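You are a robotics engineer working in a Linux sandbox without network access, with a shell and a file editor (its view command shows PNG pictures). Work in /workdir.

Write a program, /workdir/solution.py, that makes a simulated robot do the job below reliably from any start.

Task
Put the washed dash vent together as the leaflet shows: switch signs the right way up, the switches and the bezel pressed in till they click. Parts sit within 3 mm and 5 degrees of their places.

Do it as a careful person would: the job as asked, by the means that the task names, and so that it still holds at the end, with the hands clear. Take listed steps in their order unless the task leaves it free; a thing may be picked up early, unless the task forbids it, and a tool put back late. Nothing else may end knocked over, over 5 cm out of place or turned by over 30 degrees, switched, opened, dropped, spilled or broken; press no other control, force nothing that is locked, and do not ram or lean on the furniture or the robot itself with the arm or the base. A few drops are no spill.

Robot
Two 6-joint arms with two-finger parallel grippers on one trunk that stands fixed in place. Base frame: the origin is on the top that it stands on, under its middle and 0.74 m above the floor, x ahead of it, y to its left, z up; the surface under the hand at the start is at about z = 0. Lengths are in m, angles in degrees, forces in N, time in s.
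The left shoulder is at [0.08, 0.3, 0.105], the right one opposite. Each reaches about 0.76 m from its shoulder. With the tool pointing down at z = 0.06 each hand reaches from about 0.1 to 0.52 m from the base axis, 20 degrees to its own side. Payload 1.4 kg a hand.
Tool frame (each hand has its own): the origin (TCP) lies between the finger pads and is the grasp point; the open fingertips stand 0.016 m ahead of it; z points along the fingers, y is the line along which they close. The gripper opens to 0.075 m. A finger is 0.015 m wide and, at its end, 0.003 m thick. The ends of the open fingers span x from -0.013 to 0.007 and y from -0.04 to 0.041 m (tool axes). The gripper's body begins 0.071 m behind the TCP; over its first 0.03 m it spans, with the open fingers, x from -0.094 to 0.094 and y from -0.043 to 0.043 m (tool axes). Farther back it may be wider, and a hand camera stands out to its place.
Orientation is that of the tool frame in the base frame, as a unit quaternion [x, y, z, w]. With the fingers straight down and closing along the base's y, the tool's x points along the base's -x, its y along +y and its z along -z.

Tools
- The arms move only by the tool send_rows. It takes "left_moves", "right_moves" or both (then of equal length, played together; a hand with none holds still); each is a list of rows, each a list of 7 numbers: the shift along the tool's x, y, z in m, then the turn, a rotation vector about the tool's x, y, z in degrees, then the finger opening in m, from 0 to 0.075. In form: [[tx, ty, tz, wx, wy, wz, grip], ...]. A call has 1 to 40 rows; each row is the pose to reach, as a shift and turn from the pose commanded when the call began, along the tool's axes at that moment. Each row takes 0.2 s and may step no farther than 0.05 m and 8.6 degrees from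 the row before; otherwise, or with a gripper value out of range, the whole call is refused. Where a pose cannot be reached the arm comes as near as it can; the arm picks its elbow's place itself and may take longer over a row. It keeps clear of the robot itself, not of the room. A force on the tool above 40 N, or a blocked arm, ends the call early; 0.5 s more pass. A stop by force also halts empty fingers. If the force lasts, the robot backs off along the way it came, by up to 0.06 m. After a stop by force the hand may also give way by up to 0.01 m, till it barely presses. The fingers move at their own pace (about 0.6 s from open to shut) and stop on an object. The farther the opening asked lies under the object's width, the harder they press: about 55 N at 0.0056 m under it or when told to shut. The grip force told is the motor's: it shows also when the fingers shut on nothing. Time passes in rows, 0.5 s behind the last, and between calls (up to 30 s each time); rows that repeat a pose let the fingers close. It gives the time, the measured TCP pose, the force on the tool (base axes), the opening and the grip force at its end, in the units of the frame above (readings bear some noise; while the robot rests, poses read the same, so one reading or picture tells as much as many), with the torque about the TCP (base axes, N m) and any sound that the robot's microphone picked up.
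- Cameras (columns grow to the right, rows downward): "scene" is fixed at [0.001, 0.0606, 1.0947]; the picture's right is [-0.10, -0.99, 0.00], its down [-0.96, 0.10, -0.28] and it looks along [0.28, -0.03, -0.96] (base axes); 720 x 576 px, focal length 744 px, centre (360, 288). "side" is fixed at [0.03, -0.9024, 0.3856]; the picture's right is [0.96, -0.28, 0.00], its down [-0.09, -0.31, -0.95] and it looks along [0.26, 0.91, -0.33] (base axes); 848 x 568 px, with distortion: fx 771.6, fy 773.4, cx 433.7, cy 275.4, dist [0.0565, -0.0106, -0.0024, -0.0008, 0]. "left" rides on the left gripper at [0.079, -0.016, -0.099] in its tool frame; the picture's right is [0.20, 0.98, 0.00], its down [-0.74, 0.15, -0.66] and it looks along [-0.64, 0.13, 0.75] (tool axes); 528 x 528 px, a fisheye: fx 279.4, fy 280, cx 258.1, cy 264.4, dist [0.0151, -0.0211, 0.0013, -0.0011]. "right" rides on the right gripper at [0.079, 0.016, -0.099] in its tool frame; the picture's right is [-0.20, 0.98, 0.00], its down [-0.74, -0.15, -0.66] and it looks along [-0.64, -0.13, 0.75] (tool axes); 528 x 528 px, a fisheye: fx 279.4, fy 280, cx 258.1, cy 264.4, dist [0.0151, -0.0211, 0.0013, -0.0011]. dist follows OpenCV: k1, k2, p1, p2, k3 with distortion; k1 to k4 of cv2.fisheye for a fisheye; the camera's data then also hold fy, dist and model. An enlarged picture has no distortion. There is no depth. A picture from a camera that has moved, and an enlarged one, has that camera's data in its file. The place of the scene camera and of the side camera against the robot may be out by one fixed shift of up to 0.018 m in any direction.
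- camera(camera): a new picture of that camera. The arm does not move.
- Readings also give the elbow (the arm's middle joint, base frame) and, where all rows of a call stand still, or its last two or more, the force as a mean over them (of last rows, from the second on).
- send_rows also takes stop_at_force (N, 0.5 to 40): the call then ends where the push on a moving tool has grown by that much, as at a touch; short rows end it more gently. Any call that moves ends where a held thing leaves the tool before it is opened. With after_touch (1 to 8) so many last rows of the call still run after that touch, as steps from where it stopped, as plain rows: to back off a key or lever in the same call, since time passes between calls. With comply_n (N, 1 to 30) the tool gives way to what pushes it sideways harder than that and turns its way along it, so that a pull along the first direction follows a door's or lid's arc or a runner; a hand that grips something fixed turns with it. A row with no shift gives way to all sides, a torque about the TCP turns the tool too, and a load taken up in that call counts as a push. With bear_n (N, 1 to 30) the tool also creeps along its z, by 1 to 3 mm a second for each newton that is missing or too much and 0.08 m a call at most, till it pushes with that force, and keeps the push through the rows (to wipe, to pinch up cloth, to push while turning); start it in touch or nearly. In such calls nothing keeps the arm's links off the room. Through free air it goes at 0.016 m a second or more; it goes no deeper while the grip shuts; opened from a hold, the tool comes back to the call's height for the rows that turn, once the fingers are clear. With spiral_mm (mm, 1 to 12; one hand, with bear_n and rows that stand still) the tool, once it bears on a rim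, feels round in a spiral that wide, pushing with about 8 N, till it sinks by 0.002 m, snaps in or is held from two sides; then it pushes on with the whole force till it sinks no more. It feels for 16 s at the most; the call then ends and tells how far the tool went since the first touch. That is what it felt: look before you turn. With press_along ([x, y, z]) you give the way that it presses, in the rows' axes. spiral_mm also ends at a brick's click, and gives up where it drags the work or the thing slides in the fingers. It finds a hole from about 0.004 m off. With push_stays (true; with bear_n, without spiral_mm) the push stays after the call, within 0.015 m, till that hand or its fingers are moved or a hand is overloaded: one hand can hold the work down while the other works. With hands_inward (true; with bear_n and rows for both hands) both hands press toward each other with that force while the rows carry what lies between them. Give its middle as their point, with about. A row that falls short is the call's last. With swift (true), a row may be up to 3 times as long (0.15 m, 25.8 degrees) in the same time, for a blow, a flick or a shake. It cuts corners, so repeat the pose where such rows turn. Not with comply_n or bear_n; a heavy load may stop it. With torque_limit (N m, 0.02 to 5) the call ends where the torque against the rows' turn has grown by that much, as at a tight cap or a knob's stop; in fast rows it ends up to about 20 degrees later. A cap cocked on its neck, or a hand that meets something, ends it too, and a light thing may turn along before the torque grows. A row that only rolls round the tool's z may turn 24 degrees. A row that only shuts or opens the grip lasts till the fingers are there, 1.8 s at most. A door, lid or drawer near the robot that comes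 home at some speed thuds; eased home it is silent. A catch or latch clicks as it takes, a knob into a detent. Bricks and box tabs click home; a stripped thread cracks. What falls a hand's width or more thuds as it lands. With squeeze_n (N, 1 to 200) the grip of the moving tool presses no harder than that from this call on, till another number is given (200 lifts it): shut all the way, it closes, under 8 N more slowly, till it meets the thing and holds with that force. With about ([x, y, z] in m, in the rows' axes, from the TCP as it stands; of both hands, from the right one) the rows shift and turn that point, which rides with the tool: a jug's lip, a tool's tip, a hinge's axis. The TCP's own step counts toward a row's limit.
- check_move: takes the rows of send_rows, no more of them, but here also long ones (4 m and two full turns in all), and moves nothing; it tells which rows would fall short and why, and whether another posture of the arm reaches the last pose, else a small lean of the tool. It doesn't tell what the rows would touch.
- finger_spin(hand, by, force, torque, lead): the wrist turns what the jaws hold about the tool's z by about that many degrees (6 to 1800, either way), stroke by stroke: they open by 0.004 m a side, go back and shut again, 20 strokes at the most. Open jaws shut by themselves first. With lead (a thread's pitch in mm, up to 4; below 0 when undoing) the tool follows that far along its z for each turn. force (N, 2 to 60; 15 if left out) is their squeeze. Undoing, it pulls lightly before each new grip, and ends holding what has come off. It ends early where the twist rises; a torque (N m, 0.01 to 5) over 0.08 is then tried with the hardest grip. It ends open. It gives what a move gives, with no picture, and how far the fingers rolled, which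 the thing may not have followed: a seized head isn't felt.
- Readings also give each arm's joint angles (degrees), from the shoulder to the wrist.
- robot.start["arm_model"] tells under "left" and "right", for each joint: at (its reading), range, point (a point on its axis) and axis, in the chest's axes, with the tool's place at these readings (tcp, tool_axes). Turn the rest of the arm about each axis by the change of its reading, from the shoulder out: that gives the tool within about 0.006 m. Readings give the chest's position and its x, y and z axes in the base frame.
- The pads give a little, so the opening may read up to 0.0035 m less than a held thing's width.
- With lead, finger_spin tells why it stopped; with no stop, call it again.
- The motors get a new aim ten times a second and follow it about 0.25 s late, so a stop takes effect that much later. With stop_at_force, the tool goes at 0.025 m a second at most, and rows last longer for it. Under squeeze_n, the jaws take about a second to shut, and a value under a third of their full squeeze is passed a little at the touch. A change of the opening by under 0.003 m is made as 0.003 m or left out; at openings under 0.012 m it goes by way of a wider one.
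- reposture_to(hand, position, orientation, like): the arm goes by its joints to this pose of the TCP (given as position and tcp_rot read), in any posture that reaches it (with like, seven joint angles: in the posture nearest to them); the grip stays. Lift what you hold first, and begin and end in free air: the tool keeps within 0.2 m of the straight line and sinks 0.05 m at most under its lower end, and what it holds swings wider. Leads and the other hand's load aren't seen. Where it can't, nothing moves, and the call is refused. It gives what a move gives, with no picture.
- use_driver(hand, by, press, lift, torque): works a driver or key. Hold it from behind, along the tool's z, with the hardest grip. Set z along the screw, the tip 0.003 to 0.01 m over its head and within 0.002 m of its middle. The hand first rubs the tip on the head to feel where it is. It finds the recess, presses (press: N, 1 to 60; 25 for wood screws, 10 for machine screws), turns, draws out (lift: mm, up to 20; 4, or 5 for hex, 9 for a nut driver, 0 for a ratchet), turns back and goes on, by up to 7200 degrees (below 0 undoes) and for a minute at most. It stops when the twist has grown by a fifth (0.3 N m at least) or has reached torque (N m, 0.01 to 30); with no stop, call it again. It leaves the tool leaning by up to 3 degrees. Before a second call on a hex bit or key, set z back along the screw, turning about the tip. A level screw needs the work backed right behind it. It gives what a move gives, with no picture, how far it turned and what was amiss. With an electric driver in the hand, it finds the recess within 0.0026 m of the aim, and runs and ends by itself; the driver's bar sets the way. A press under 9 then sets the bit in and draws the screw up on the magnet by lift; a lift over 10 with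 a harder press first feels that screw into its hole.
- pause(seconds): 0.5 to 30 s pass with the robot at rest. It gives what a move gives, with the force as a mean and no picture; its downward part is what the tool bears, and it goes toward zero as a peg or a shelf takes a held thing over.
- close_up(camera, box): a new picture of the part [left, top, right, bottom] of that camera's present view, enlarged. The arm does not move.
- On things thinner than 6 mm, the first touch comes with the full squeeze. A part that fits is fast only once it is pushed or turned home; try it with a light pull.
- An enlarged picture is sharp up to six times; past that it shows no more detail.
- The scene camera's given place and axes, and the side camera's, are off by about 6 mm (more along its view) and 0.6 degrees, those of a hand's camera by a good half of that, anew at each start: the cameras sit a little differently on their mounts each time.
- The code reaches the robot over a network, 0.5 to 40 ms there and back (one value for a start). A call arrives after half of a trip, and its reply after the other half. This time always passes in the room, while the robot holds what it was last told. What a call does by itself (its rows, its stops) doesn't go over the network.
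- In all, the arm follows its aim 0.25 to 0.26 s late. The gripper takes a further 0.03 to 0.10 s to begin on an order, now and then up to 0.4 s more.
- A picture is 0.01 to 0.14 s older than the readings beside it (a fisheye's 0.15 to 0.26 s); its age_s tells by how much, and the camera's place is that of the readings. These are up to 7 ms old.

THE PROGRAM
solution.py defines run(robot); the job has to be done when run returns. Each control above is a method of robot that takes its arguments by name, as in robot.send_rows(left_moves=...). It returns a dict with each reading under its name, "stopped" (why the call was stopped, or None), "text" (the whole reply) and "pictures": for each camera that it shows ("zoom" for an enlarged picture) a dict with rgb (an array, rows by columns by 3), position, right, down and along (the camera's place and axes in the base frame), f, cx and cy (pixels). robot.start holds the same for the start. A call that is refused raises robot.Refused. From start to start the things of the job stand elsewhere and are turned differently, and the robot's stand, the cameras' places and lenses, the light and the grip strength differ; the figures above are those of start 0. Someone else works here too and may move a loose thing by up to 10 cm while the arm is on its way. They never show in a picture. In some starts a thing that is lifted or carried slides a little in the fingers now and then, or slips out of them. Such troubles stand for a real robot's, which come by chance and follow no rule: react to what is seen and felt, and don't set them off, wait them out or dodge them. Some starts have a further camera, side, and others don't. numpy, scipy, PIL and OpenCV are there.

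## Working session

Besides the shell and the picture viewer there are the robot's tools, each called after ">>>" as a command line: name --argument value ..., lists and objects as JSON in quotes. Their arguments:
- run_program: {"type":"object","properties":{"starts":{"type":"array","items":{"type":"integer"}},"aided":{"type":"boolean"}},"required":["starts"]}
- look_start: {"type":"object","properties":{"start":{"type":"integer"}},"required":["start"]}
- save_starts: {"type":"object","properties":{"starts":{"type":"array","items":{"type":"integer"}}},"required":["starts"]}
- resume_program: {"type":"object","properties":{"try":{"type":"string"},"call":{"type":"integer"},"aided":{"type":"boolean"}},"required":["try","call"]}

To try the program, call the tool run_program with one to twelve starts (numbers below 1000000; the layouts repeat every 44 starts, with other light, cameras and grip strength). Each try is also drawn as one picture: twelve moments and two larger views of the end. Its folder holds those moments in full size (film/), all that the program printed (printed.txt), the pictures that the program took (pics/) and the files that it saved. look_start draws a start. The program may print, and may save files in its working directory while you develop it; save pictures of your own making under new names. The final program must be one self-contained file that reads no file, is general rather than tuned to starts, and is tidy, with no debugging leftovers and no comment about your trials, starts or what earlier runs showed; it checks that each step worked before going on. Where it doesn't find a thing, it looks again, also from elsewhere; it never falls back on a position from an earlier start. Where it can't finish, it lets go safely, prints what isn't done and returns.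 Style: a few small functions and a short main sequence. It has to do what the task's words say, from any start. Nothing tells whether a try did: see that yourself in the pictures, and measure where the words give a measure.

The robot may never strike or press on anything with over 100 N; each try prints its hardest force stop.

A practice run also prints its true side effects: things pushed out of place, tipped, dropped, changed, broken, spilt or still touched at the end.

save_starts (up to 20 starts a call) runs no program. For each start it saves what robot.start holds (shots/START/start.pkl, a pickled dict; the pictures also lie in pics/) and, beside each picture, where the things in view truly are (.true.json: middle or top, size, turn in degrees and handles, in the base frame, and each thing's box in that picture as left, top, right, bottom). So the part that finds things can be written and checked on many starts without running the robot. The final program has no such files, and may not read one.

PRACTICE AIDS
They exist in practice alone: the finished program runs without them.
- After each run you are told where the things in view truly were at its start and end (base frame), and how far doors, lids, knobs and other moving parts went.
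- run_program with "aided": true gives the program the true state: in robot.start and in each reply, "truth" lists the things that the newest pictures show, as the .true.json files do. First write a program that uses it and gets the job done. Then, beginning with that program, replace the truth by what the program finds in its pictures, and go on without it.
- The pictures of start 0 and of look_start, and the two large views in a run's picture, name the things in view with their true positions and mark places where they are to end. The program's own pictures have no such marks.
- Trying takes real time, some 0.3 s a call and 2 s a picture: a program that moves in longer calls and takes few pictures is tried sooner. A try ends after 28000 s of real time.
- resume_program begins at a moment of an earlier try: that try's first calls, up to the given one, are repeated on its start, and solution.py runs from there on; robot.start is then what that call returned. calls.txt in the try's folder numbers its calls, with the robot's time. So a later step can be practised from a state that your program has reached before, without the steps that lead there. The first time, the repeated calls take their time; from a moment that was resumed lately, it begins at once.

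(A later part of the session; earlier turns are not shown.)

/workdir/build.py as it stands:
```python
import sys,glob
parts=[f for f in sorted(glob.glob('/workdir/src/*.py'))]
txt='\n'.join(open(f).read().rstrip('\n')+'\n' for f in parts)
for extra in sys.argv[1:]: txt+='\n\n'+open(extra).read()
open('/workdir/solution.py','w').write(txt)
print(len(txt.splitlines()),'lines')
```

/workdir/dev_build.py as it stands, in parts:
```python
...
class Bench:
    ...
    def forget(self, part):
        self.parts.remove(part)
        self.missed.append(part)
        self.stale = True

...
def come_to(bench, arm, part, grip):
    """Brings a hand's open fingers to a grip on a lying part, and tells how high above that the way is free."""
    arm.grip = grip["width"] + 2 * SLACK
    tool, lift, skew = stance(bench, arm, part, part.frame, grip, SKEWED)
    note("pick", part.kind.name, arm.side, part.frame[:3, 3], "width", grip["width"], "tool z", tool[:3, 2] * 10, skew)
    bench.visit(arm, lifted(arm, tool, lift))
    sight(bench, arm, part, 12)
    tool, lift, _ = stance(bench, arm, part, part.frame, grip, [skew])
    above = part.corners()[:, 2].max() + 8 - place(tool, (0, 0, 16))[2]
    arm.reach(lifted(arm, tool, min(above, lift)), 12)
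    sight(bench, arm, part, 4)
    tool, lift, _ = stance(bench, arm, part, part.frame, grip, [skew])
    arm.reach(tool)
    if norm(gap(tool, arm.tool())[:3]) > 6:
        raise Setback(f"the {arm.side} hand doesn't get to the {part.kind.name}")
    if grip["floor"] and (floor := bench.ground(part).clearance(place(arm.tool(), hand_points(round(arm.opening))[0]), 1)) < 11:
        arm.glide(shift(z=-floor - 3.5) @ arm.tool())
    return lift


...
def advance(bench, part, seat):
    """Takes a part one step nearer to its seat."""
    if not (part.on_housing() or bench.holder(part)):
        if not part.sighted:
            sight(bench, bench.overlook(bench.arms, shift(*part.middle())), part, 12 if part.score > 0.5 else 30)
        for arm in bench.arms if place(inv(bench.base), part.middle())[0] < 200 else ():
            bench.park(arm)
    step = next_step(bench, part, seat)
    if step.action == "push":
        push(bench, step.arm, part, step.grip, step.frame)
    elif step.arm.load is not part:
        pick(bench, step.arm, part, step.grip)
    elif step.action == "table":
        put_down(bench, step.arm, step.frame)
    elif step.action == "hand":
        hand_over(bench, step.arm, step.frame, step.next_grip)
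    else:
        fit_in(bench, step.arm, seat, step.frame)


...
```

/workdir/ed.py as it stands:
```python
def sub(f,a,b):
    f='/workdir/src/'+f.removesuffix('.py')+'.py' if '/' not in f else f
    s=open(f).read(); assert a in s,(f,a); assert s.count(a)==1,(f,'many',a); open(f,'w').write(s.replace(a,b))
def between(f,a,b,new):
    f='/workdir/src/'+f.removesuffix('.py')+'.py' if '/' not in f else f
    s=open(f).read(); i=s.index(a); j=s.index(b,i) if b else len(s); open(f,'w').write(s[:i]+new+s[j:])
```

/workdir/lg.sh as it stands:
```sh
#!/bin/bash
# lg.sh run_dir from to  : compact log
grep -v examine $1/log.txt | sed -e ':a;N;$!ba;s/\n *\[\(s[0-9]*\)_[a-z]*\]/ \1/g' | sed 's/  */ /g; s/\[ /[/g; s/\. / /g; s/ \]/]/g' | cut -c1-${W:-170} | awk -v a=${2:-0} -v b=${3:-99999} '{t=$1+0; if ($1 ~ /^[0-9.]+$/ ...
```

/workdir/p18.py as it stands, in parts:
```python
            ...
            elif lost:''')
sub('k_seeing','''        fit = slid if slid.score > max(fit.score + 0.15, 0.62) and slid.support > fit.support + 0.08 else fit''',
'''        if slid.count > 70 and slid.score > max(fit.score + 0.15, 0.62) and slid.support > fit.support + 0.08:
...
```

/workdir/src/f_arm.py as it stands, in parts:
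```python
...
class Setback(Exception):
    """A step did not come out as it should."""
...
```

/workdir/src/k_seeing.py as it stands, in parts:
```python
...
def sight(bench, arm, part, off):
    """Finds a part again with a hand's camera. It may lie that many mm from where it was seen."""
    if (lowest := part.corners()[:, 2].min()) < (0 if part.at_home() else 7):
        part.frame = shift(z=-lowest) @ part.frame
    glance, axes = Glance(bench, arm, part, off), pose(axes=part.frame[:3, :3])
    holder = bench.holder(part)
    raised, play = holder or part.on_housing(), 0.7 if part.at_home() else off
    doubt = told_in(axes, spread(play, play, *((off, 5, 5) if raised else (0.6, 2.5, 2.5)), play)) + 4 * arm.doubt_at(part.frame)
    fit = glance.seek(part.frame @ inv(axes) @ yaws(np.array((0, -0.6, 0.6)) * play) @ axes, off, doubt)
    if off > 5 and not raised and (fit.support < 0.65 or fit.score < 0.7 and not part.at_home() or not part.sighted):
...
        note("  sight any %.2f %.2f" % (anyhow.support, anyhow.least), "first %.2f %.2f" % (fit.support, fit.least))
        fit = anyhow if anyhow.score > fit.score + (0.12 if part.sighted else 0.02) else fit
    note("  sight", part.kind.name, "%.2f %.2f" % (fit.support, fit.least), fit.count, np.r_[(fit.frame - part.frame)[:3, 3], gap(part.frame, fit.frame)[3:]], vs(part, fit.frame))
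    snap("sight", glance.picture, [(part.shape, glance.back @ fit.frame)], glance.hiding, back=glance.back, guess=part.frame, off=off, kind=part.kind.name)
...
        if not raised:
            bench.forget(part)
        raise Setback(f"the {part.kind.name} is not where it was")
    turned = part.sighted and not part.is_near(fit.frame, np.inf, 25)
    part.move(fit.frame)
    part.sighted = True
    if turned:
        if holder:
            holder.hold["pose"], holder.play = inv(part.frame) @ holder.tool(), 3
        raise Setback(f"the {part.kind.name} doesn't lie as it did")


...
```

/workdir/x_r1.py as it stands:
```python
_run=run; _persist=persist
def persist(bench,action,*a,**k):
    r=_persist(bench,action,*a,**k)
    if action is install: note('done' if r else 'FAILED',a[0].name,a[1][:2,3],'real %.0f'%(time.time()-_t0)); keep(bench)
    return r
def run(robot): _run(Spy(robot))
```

```bash
cd /workdir; cp bak/final_062.py solution.py; W=170 ./lg.sh runs/066_start120 | grep -v "reach \[\|register\|across\|aim off" | head -30; echo ......; W=180 ./lg.sh runs/063_start120 760 1330 | grep -v "reach \[\|register\|across\|aim off\|survey\| hold " | head -90
```

```text
1522.6 locate left 0.90 0.90 370 [-0 0.4 -0.5 -0 -0.1 0.3]
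1522.6 sight any 0.59 0.37 first 0.66 0.62
1522.6 sight long vane 0.66 0.62 286 [-18.9 22.6 -0.1 0.1 0.2 0.2] TRUE [-48 398 13.] err [0.2 0.1 0] tilt 0/1 yaw -57 s001
1522.6 pick long vane left [-47.4 398.2 25.5] width 4.0 tool z [-1.9 2.9 -9.4] (0, 0)
1536.2 locate left 0.94 0.90 72 [0.6 -0.2 -0 0 0.1 0.1]
1536.2 sight any 0.73 0.67 first 0.73 0.66
1536.2 sight long vane 0.73 0.66 272 [-0.3 -0.5 -0.2 -1.4 0.5 -0.2] TRUE [-48 398 13.] err [0.2 -0.4 -0.2] tilt 0/0 yaw -57 s002
1540.4 sight long vane 0.79 0.65 235 [0.5 0.8 -0.4 0.7 -1 -0.2] TRUE [-48 398 13.] err [0.5 0.5 -0.8] tilt 0/1 yaw -57 s003
1544.2 closed 3.1 of 4.0
1546.8 hold wider 0.89 0.68 125 first 0.87 0.48
1546.8 hold 0.87 0.48 130 [-0.4 -0 0.5 -0.6 -0.2 0.5] op 3.1 TRUE [-48 397 65.] err [-1 0.5 -0.9] tilt 0/1 yaw -57 s004
1546.8 seat long vane left [-23 -67 80.] tool z [-0.1 -3.4 -9.4]
1554.9 locate left 0.89 0.87 500 [0.5 -0.4 0.2 0.1 0.1 -0.1]
1561.6 locate right 0.82 0.79 500 [-0.6 -0.1 -0.1 0 -0.1 0.1]
1561.6 watcher (array([-223.2, -246.9, 290.4]), array([52.8, -31.9, 112.9, 59.7, 78.9, 46.7]))
1561.6 hold 0.86 0.53 130 [0.1 0.2 -0.1 1.2 0 -0.4] op 3.1 TRUE [-24 -61 101.] err [0.6 -0.8 -0.2] tilt 2/0 yaw 91 s005
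1567.2 hold 0.84 0.33 132 [0.1 -0 0 -0.1 -0.1 -0.2] op 3.1 TRUE [-23 -66 88.] err [-0.4 0.2 -0.1] tilt 0/0 yaw 90 s007
1570.1 hold 0.86 0.69 94 [0.3 0.1 0.1 -0.1 -0.6 -0.1] op 3.1 TRUE [-23 -67 64.] err [0 0.9 0.2] tilt 0/0 yaw 90 s009
1589.5 locate left 0.83 0.78 500 [0.3 -0.5 -0.6 0.1 0 0.1]
1589.5 inspect long vane seat 0.86 0.55 249 [0.4 0.1 -0.4 -0.2 -0.3 0.2] TRUE [-23 -66 60.] err [0 -1 0.] tilt 0/0 yaw 90 s011
1589.5 done long vane [-23 -67.] real 1437
1589.5 state 7923
......
 760.1 locate right 0.95 0.94 500 [-0.6 0.9 0.3 -0.2 -0.1 -0.2]
 760.1 inspect short vane seat 0.53 0.50 229 [-0.1 -0.3 -0.2 -5.6 0.2 0] TRUE [-1 -48 31.] err [1 -38 0.3] tilt 0/0 yaw 0 s063
 760.1 astray 0.84 0.58 256 [0.1 2.3 32.7 25.8 -26.2 -5.6] TRUE [-1 -48 31.] err [6.3 -31.1 35.3] tilt 0/36 yaw 0 s064
 760.1 pick short vane left [0.1 -83.7 75.5] width 4.0 tool z [7.3 1.5 -6.7] (-12, 0)
 791.1 locate left 0.81 0.80 500 [1.4 -0.1 -0.1 -0.1 0 0.2]
 791.1 sight short vane 0.39 0.38 230 [3.3 -8.4 6 -1.7 0.1 1.6] TRUE [-1 -48 31.] err [9.5 -39.8 41.2] tilt 0/35 yaw 0 s065
 792.8 sight short vane 0.61 0.57 152 [-0.6 3.2 1.6 -0.9 -0.1 -0.4] TRUE [-1 -48 31.] err [8.9 -36.8 42.7] tilt 0/34 yaw 0 s066
 797.0 closed 3.9 of 4.0
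 797.0 askew [-0 -1 1.5 7.6 -0.1 -8.8]
 799.9 plan short vane cost 10.3 first 0.0
 799.9 hand over short vane from left
 805.0 locate left 0.87 0.82 500 [-1.8 -0.8 -0.7 0.2 -0.4 -0.1]
 811.3 locate right 0.84 0.82 500 [-1.2 0.1 -0.3 -0 -0.3 0]
 811.3 sight short vane 0.32 0.31 191 [-5.5 17.3 -1.6 -1.3 1.8 -3.6] TRUE [-1 -48 31.] err [-10.7 -71.6 151.2] tilt 0/36 yaw 0 s069
 811.3 SETBACK Setback('the short vane is not where it was') [('install', 1955), ('advance', 1929), ('hand_over', 1766), ('sight', 1551)]
 819.2 plan short vane cost 12.3 first 0.0
 819.2 hand over short vane from left
 823.7 locate left 0.90 0.88 500 [-0.1 0 -0.2 0 -0.1 -0.1]
 830.5 locate right 0.76 0.73 500 [-0.8 0.1 -0.4 -0 -0.2 -0]
 830.5 sight short vane 0.36 0.32 272 [7 -9.5 -7.4 -12.9 -2.1 -11.2] TRUE [-1 -48 31.] err [5.9 -97.8 144.1] tilt 0/46 yaw 0 s071
 830.5 SETBACK Setback('the short vane is not where it was') [('install', 1955), ('advance', 1929), ('hand_over', 1766), ('sight', 1551)]
 832.5 put down short vane [-50 405 23.]
 845.1 locate left 0.93 0.89 71 [0.1 1.3 0.3 -0.2 -0 0.2]
 856.4 locate left 0.92 0.89 95 [-1 0.6 0.1 -0.1 -0.2 -0.1]
 856.4 sight any 0.39 0.29 first 0.50 0.22
 856.4 sight short vane 0.50 0.22 240 [7.8 -8.8 -0 1.7 -0.4 3.3] TRUE [0 86 31.] err [-42.5 310.1 -19.5] tilt 0/1 yaw 0 s073
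 856.4 SETBACK Setback('the short vane is not where it was') [('persist', 1988), ('install', 1955), ('advance', 1918), ('sight', 1551)]
 895.3 locate left 0.83 0.81 500 [-0.8 -0.1 0.2 0 -0.1 -0.3]
 895.3 pick short vane left [2 -275 27.] width 4.0 tool z [-0 -3.4 -9.4] (0, 0)
 914.0 locate left 0.89 0.86 500 [1 0.3 0.3 0 0.2 -0.1]
 914.0 sight any 0.86 0.50 first 0.62 0.60
 914.0 sight short vane 0.62 0.60 178 [-1.9 0.5 -0.4 0.5 0.2 -0.3] TRUE [1 -274 15.] err [-1 -0.5 0.1] tilt 11/0 yaw -90 s074
 918.8 sight short vane 0.69 0.59 176 [-1.2 0 -0.8 -1.6 -0.1 0.2] TRUE [1 -274 15.] err [-1.9 -0.5 -0.7] tilt 11/1 yaw -90 s075
 922.6 closed 3.1 of 4.0
 925.0 seat short vane left [0 -86 78.] tool z [3.7 -0.2 -9.3]
 930.0 locate left 0.81 0.79 500 [0.7 -0.3 -0.9 0.1 0 0.1]
 935.9 locate right 0.83 0.79 500 [0.1 -0.1 -0.2 -0 0 0.2]
 935.9 watcher (array([16.8, -309.3, 245.7]), array([2.2, 10.1, 114.3, 54.4, 35 , 46.2]))
 965.0 locate right 0.94 0.92 500 [1.1 -0.2 0.4 -0 0.2 0.1]
 965.0 inspect short vane seat 0.65 0.44 177 [-0.1 -0.5 -0.9 1.7 0.2 -0.2] TRUE [0 -86 31.] err [0 0 0.3] tilt 0/0 yaw 0 s083
 965.0 done short vane [0 -86.] real 1624
 965.0 state 6678
 978.6 locate left 0.93 0.89 186 [-0.1 -0.6 0.2 0.1 0 0]
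 978.6 sight any 0.69 0.62 first 0.57 0.43
 978.6 sight slider vane 0.69 0.62 318 [-0.4 -0.1 -1.2 5.7 -0.2 0.6] TRUE [208 340 4.] err [-0.3 -0.3 1.6] tilt 83/82 yaw -140 s084
 978.6 awkward 19.9
 978.6 pushes 1080 [4.3 4.3 4.9 5 5 5.1 5.5 5.7 5.8 5.8]
 978.6 pushes 1080 [4.3 4.3 4.9 5 5 5.1 5.5 5.7 5.8 5.8]
 978.6 pick slider vane left [201.8 346.7 6.8] width 0.0 tool z [3.1 -0 -9.5] (0, 0)
 982.9 locate left 0.93 0.90 233 [0.9 -0.6 0.2 0.1 0.2 -0]
 982.9 sight any 0.73 0.63 first 0.73 0.63
 982.9 sight slider vane 0.73 0.63 304 [-0.6 -0.4 -0.1 -0.1 0.3 0] TRUE [208 340 4.] err [-0.8 -0.7 -0.1] tilt 83/81 yaw -140 s085
 987.2 sight slider vane 0.72 0.60 279 [-0.5 -0.4 -0.2 -0.2 -0 -0.3] TRUE [208 340 4.] err [-1.4 -1.1 -0.2] tilt 83/81 yaw -140 s086
 989.8 push [18.1 67.6 0]
 999.3 locate left 0.88 0.81 114 [-0.5 -2 -0.1 0.2 0 0.1]
 999.3 sight any 0.29 0.17 first 0.19 0.18
 999.3 sight slider vane 0.29 0.17 228 [6 -14 20.5 -31.9 97.4 116.6] TRUE [215 375 4.] err [7.2 14.5 12.8] tilt 83/2 yaw -177 s087
 999.3 SETBACK Setback('the slider vane is not where it was') [('persist', 1988), ('install', 1955), ('advance', 1918), ('sight', 1551)]
1034.0 locate wider 0.71 0.71
1034.0 locate left 0.71 0.67 378 [2 -0.6 0.8 0.1 0.5 0.1]
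1034.0 sight any 0.62 0.62 first 0.60 0.58
1034.0 sight slider vane 0.62 0.62 331 [0.5 1.4 -0.8 4.6 -0.3 0.8] TRUE [-178 329 4.] err [1.8 0.6 0] tilt 83/87 yaw -96 s088
1044.2 plan slider vane cost 8.7 first 1.4
1044.2 pick slider vane left [-185.4 330.6 4.4] width 25.0 tool z [-0 -0.1 -10] (0, 0)
1057.0 locate left 0.93 0.87 80 [0.7 1.4 0.8 -0.3 0.2 0]
1057.0 sight any 0.17 0.13 first 0.17 0.12
1057.0 sight slider vane 0.17 0.12 300 [1.9 11.6 0.2 -0.2 0.8 0] TRUE [-133 409 4.] err [-41.3 -67.7 0.2] tilt 83/87 yaw -101 s089
1057.0 SETBACK Setback('the slider vane is not where it was') [('advance', 1925), ('pick', 1712), ('come_to', 1697), ('sight', 1551)]
1089.7 locate left 0.75 0.70 473 [0.5 -1.3 0.4 0.3 0.2 0.1]
1089.7 sight any 0.69 0.63 first 0.68 0.61
1089.7 sight slider vane 0.68 0.61 321 [0.4 0.4 -0.5 -2.3 -0.8 -2.5] TRUE [-133 409 4.] err [1.2 0.2 -0] tilt 83/83 yaw -101 s090
1095.6 plan slider vane cost 11.0 first 4.1
1095.6 pick slider vane left [-140.8 410.9 5] width 25.0 tool z [-0.3 -1.7 -9.8] (0, 0)
1102.0 locate left 0.95 0.87 66 [-0.4 0.3 0 -0 -0.1 0]
1102.0 sight any 0.46 0.41 first 0.50 0.46
1102.0 sight slider vane 0.50 0.46 267 [0.6 0.1 0.6 0.7 -0.2 -1] TRUE [-133 409 4.] err [1.9 0.3 0.4] tilt 83/84 yaw -101 s091
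1105.0 sight slider vane 0.55 0.54 280 [-0.4 1.3 0.4 0.2 0.1 -0.3] TRUE [-133 409 4.] err [1.5 1.6 0.4] tilt 83/84 yaw -101 s092
1108.8 closed 24.1 of 25.0
1111.5 plan slider vane cost 6.7 first 0.0
1111.5 hand over slider vane from left
1122.1 locate left 0.92 0.91 500 [-1.3 0 0 0 -0.2 -0.1]
1128.8 locate right 0.82 0.77 500 [-0.8 0 -0.1 0 -0.2 0]
1128.8 sight slider vane 0.81 0.69 241 [-2.3 -1.9 0.8 -5.7 0.5 -1] TRUE [-11 -121 180.] err [-2 -1.2 0.9] tilt 53/52 yaw 13 s095
1131.5 sight slider vane 0.81 0.75 240 [1.4 1.3 -1.1 -0.4 -2.1 0.1] TRUE [-11 -121 180.] err [-0.3 0.1 -0.2] tilt 53/52 yaw 13 s096
1134.4 closed 7.0 of 8.0
1148.4 seat slider vane right [0 67 80.] tool z [-0 5 -8.7]
1152.4 locate right 0.95 0.93 500 [0.2 0.3 0.2 -0 0 0.1]
1159.7 locate wider 0.40 0.73
1159.7 locate left 0.73 0.65 500 [4 11.1 -1 -3 2 1.3]
1159.7 watcher (array([-164.8, 231.8, 236.2]), array([-0.8, -61.7, 121.4, 83.2, 54.1, -76]))
```

```bash
cd /workdir && W=180 ./lg.sh runs/063_start120 1159.8 1400 | grep -v "reach \[\|register\|across\|survey\| hold " | head -60
```

```text
1178.5 aim off [-0.2 -0.5 18.4 0 0.1 0]
1181.2 aim off [0.2 -0.4 -6.1 0.4 0.3 -0.2]
1204.8 locate wider 0.41 0.84
1204.8 locate left 0.84 0.79 500 [8.4 -9 -0.5 2.3 2 0.3]
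1204.8 inspect slider vane seat 0.91 0.79 300 [-0.4 -0.3 -0 -0.2 0 0.1] TRUE [0 66 63.] err [0 1 0.2] tilt 0/0 yaw 90 s104
1204.8 done slider vane [0 67.] real 1913
1204.8 state 6862
1211.9 locate left 0.91 0.88 108 [-0.5 -3.9 -0.5 0 0 0.2]
1211.9 sight any 0.59 0.58 first 0.60 0.58
1211.9 sight slider vane 0.60 0.58 316 [0.5 0.5 0.3 -0.4 0.5 0.5] TRUE [215 375 4.] err [0.2 0.1 0.3] tilt 83/85 yaw -177 s105
1211.9 plan slider vane cost 7.0 first 1.6
1211.9 pick slider vane left [214.6 384.3 4.9] width 25.0 tool z [3.1 0.2 -9.5] (0, 0)
1217.9 locate left 0.87 0.74 154 [0.7 -0.7 -0.1 0.1 0.1 0.1]
1217.9 sight any 0.56 0.48 first 0.51 0.45
1217.9 sight slider vane 0.51 0.45 314 [-1 -1 1.2 -0.8 -0 1.7] TRUE [215 375 4.] err [-0.9 -0.9 1.3] tilt 83/84 yaw -177 s106
1223.0 sight slider vane 0.53 0.49 310 [-0.2 0.1 -0.2 -2.2 -0.4 -0.9] TRUE [215 375 4.] err [-1.1 -0.7 1.1] tilt 83/82 yaw -177 s107
1228.5 closed 24.1 of 25.0
1231.0 plan slider vane cost 6.3 first 0.0
1231.0 hand over slider vane from left
1239.3 locate left 0.89 0.87 500 [-6 -2.2 -1.2 0.4 -0.4 -0.1]
1246.5 locate right 0.87 0.86 500 [-0.3 0.1 -0.1 -0 -0.1 -0.1]
1246.5 sight slider vane 0.83 0.60 252 [-3.4 -3.4 -0.6 -6.9 -0.4 -2.3] TRUE [-12 -125 176.] err [-1.4 -2.9 0.8] tilt 51/51 yaw 38 s110
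1249.1 sight slider vane 0.81 0.66 267 [0.8 2.5 -0.3 -0.6 -1.1 -0.1] TRUE [-12 -125 176.] err [-0.3 -0.3 0.5] tilt 51/51 yaw 38 s111
1252.9 closed 7.0 of 8.0
1266.7 seat slider vane right [0 -67 80.] tool z [-0 5 -8.7]
1270.2 locate right 0.92 0.90 500 [0.6 -0.7 0.1 0.1 0 0.1]
1275.5 locate wider 0.71 0.70
1275.5 locate left 0.71 0.64 500 [-0.9 0.5 -0.3 -0.2 -0.1 0.1]
1275.5 watcher (array([-156.4, 86.4, 254.5]), array([-17.1, -33.6, 134.6, 64 , 37.7, 34.5]))
1275.5 aim off [0.5 -0.7 38.8 -0 1.4 -0.4]
1293.3 aim off [1 1.1 22.7 -0.5 -0.5 -0.2]
1296.3 aim off [-0.3 -0.4 -2.5 -0.1 0.3 -0.3]
1317.2 locate left 0.89 0.87 500 [0.8 -0 0.6 -0.1 0.2 0]
1317.2 inspect slider vane seat 0.92 0.87 298 [-0.5 0.2 -0.3 0.2 0.1 -0] TRUE [0 -68 63.] err [0 1 0.2] tilt 0/0 yaw 90 s119
1317.2 done slider vane [0 -67.] real 2040
1317.2 state 6923
1317.2 pick long vane left [140 275 29.] width 4.0 tool z [0 3.4 -9.4] (0, 0)
1322.0 locate wider 0.71 0.72
1322.0 locate left 0.71 0.63 500 [0.3 1.2 -0.4 -0.3 -0.1 0.2]
1322.0 sight long vane 0.71 0.29 131 [4.4 -0 2.4 0.1 -0.4 -0.3] TRUE [140 275 17.] err [4.4 -0.1 1.9] tilt 0/0 yaw -90 s120
1332.8 sight long vane 0.78 0.65 126 [-3.7 -0.1 1.5 1.9 -1.6 0.7] TRUE [140 275 17.] err [1.2 -0.6 -2.7] tilt 0/2 yaw -90 s121
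1335.6 closed 3.1 of 4.0
1338.0 seat long vane left [23 67 80.] tool z [0.2 -3.5 -9.4]
1345.9 locate left 0.91 0.90 500 [-0.4 -0.5 -0.4 0 0 -0.1]
1353.8 locate right 0.87 0.84 500 [0.2 0.3 -0.3 -0.1 0 -0.1]
1353.8 watcher (array([-172.6, -113 , 285.9]), array([60.6, -3.3, 94.9, 48.1, 83.9, 53.1]))
1353.8 aim off [2.6 0.7 40.2 -1.5 2 0.5]
1359.1 aim off [0.5 -0.7 20.6 0.2 -0.4 0.1]
1362.0 aim off [0.3 -0.1 -2.3 0.1 -0.5 0.1]
1383.1 locate left 0.92 0.92 500 [-1.1 0.1 -0.3 0.1 -0.2 -0.1]
1383.1 inspect long vane seat 0.85 0.62 249 [-0 -0.3 0.1 -0.2 0.1 -0.1] TRUE [23 67 60.] err [0 0 0.] tilt 0/0 yaw 90 s129
1383.1 done long vane [23 67.] real 2122
1383.1 state 6975
1383.1 pick long vane left [12 275 29.] width 4.0 tool z [0 3.4 -9.4] (0, 0)
1394.0 locate left 0.88 0.85 500 [0.7 -0.3 0.2 0 0.2 -0.1]
1394.0 sight long vane 0.81 0.67 182 [-0.1 -0.1 0 -0.2 0.2 -0.1] TRUE [12 275 17.] err [-0.1 -0 -0.5] tilt 0/0 yaw -90 s130
1396.9 sight long vane 0.79 0.63 180 [-0 0.1 -0.1 -0 0.2 0.2] TRUE [12 275 17.] err [-0.2 0.1 -0.5] tilt 0/0 yaw -90 s131
1399.7 closed 3.1 of 4.0
```

```bash
cd /workdir && python3 - <<'EOF'
from ed import *
sub('m_main','part, 12 if part.score > 0.5 else 30)','part, 12)')
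sub('k_seeing','''        if not raised:
            bench.forget(part)
        raise Setback(f"the {part.kind.name} is not where it was")
''','''        if not (raised or part.sighted) and off < 30:
            return sight(bench, arm, part, 30)
        if not raised:
            bench.forget(part)
        raise Setback(f"the {part.kind.name} is not where it was")
''')
EOF
diff -r bak/src_062 src; python3 build.py x_dev.py x_r1.py
```

```text
diff -r bak/src_062/f_arm.py src/f_arm.py
152c152
<         """Joint angles that lead through the stops, in steps of the tool of up to that many mm."""
---
>         """Joint angles that lead through the stops, in steps of the tool of up to that many mm that no joint lags behind."""
157c157,158
<             count = int(np.maximum(norm(steps[:, :3], axis=1), 5.6 * norm(steps[:, 3:], axis=1)).max() / longest) + 1
---
>             sizes = *norm(steps[:, :3], axis=1), *(5.6 * norm(steps[:, 3:], axis=1)), *(4.5 * abs(stop - start))
>             count = int(max(sizes) / longest) + 1
diff -r bak/src_062/h_plan.py src/h_plan.py
15c15
<     excess = np.maximum([2 - room / 9, 2 - elbow / 25, (elbow - 130) / 10, (swing - 65) / 10], 0)
---
>     excess = np.maximum([2 - room / 9, (42 - elbow) / 8, (elbow - 130) / 10, (swing - 65) / 10], 0)
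diff -r bak/src_062/i_survey.py src/i_survey.py
106,107c106,107
<     def find(self, kind, count, known, trust):
<         """Up to that many more parts of a kind: in the racks, and then wherever its tint shows.
---
>     def find(self, kind, count, known, trust, anywhere):
>         """Up to that many more parts of a kind: those that plainly stand in the racks, or also any where its tint shows.
118c118
<         for spot in self.spots(kind)[:count + 6]:
---
>         for spot in self.spots(kind)[:count + 6] if anywhere else ():
122,124c122,124
<         for part in found[:count]:
<             self.hide([place(part.frame, solid.corners) for solid in part.shape.solids if kind is not FRONT])
<         return found[:count]
---
>         found = [part for part in found[:count] if anywhere or part.score > CERTAIN]
>         self.hide([place(part.frame, solid.corners) for part in found for solid in part.shape.solids if kind is not FRONT])
>         return found
diff -r bak/src_062/j_bench.py src/j_bench.py
24a25
>         self.lookouts = [(arm, shift(x, arm.sign * y, 40)) for x, y in LOOKOUTS for arm in self.arms]
126c127
<         """Lowers a find's score where it can't lie, where none was found before, or where a close look should show it better."""
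---
>         """Lowers a find's score where it can't lie, where a close look should show it better, and for each that proved false."""
131c132,133
<             part.score *= 0.6 ** sum(other.kind is part.kind and norm(other.middle() - part.middle()) < 20 for other in self.missed)
---
>             part.score *= np.prod([0.6 if norm(other.middle() - part.middle()) < 20 else 0.85
>                                    for other in self.missed if other.kind is part.kind])
137a140
>         bodies += [place(self.base, box(2000, (side * 700, side * 1000), 0)) for side in (1, -1)]
144c147
<             for kind, count in KINDS.items():
---
>             for anywhere, (kind, count) in itertools.product((False, True), KINDS.items()):
146c149
<                     self.parts += overview.find(kind, missing, self.lying(), functools.partial(self.trust, camera))
---
>                     self.parts += overview.find(kind, missing, self.lying(), functools.partial(self.trust, camera), anywhere)
150c153
<         """Finds the loose parts anew. If none of this kind shows, the hands go and look."""
---
>         """Finds the loose parts anew. If none of this kind shows, the hands go and look, from where they last left off."""
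155,160c158,165
<         for (x, y), arm in itertools.product(LOOKOUTS, self.arms):
<             if self.loose(kind):
<                 return
<             with contextlib.suppress(Setback):
<                 self.search(self.overlook([arm], shift(x, arm.sign * y, 40)))
<         raise Setback(f"no {kind.name} is to be seen")
---
>         for arm, spot in list(self.lookouts):
>             if not self.loose(kind):
>                 self.lookouts.append(self.lookouts.pop(0))
>                 with contextlib.suppress(Setback):
>                     self.search(self.overlook([arm], spot))
>         if not self.loose(kind):
>             self.missed.clear()
>             raise Setback(f"no {kind.name} is to be seen")
diff -r bak/src_062/k_seeing.py src/k_seeing.py
24c24
<         """Whether the part would be clear of the housing and of the other parts there."""
---
>         """Whether the part would be clear of the racks, of the housing and of the other parts there."""
25a26
>         in_rack = any(rack.pierced(part.middle()[None]) for rack in RACKS.solids)
27c28
<         return not in_housing and not any(part.holds(other.middle()) for other in self.seated)
---
>         return not (in_rack or in_housing or any(part.holds(other.middle()) for other in self.seated))
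47c48
<         anyhow = glance.seek(lying_at(part.kind, part.middle()), part.kind.leeway - 4, spread(5, 5, 5, 8, 8, 8), tries=14)
---
>         anyhow = glance.seek(lying_at(part.kind, part.middle()), max(off, part.kind.leeway - 4), spread(5, 5, 5, 8, 8, 8), tries=14)
52c53,55
<     if fit.score < 0.35 or fit.least < 0.25 and not part.sighted:
---
>     if fit.score < 0.35 or fit.least < 0.32 and not part.sighted:
>         if not (raised or part.sighted) and off < 30:
>             return sight(bench, arm, part, 30)
diff -r bak/src_062/m_main.py src/m_main.py
83a84
>             bench.missed.clear()
2109 lines
```

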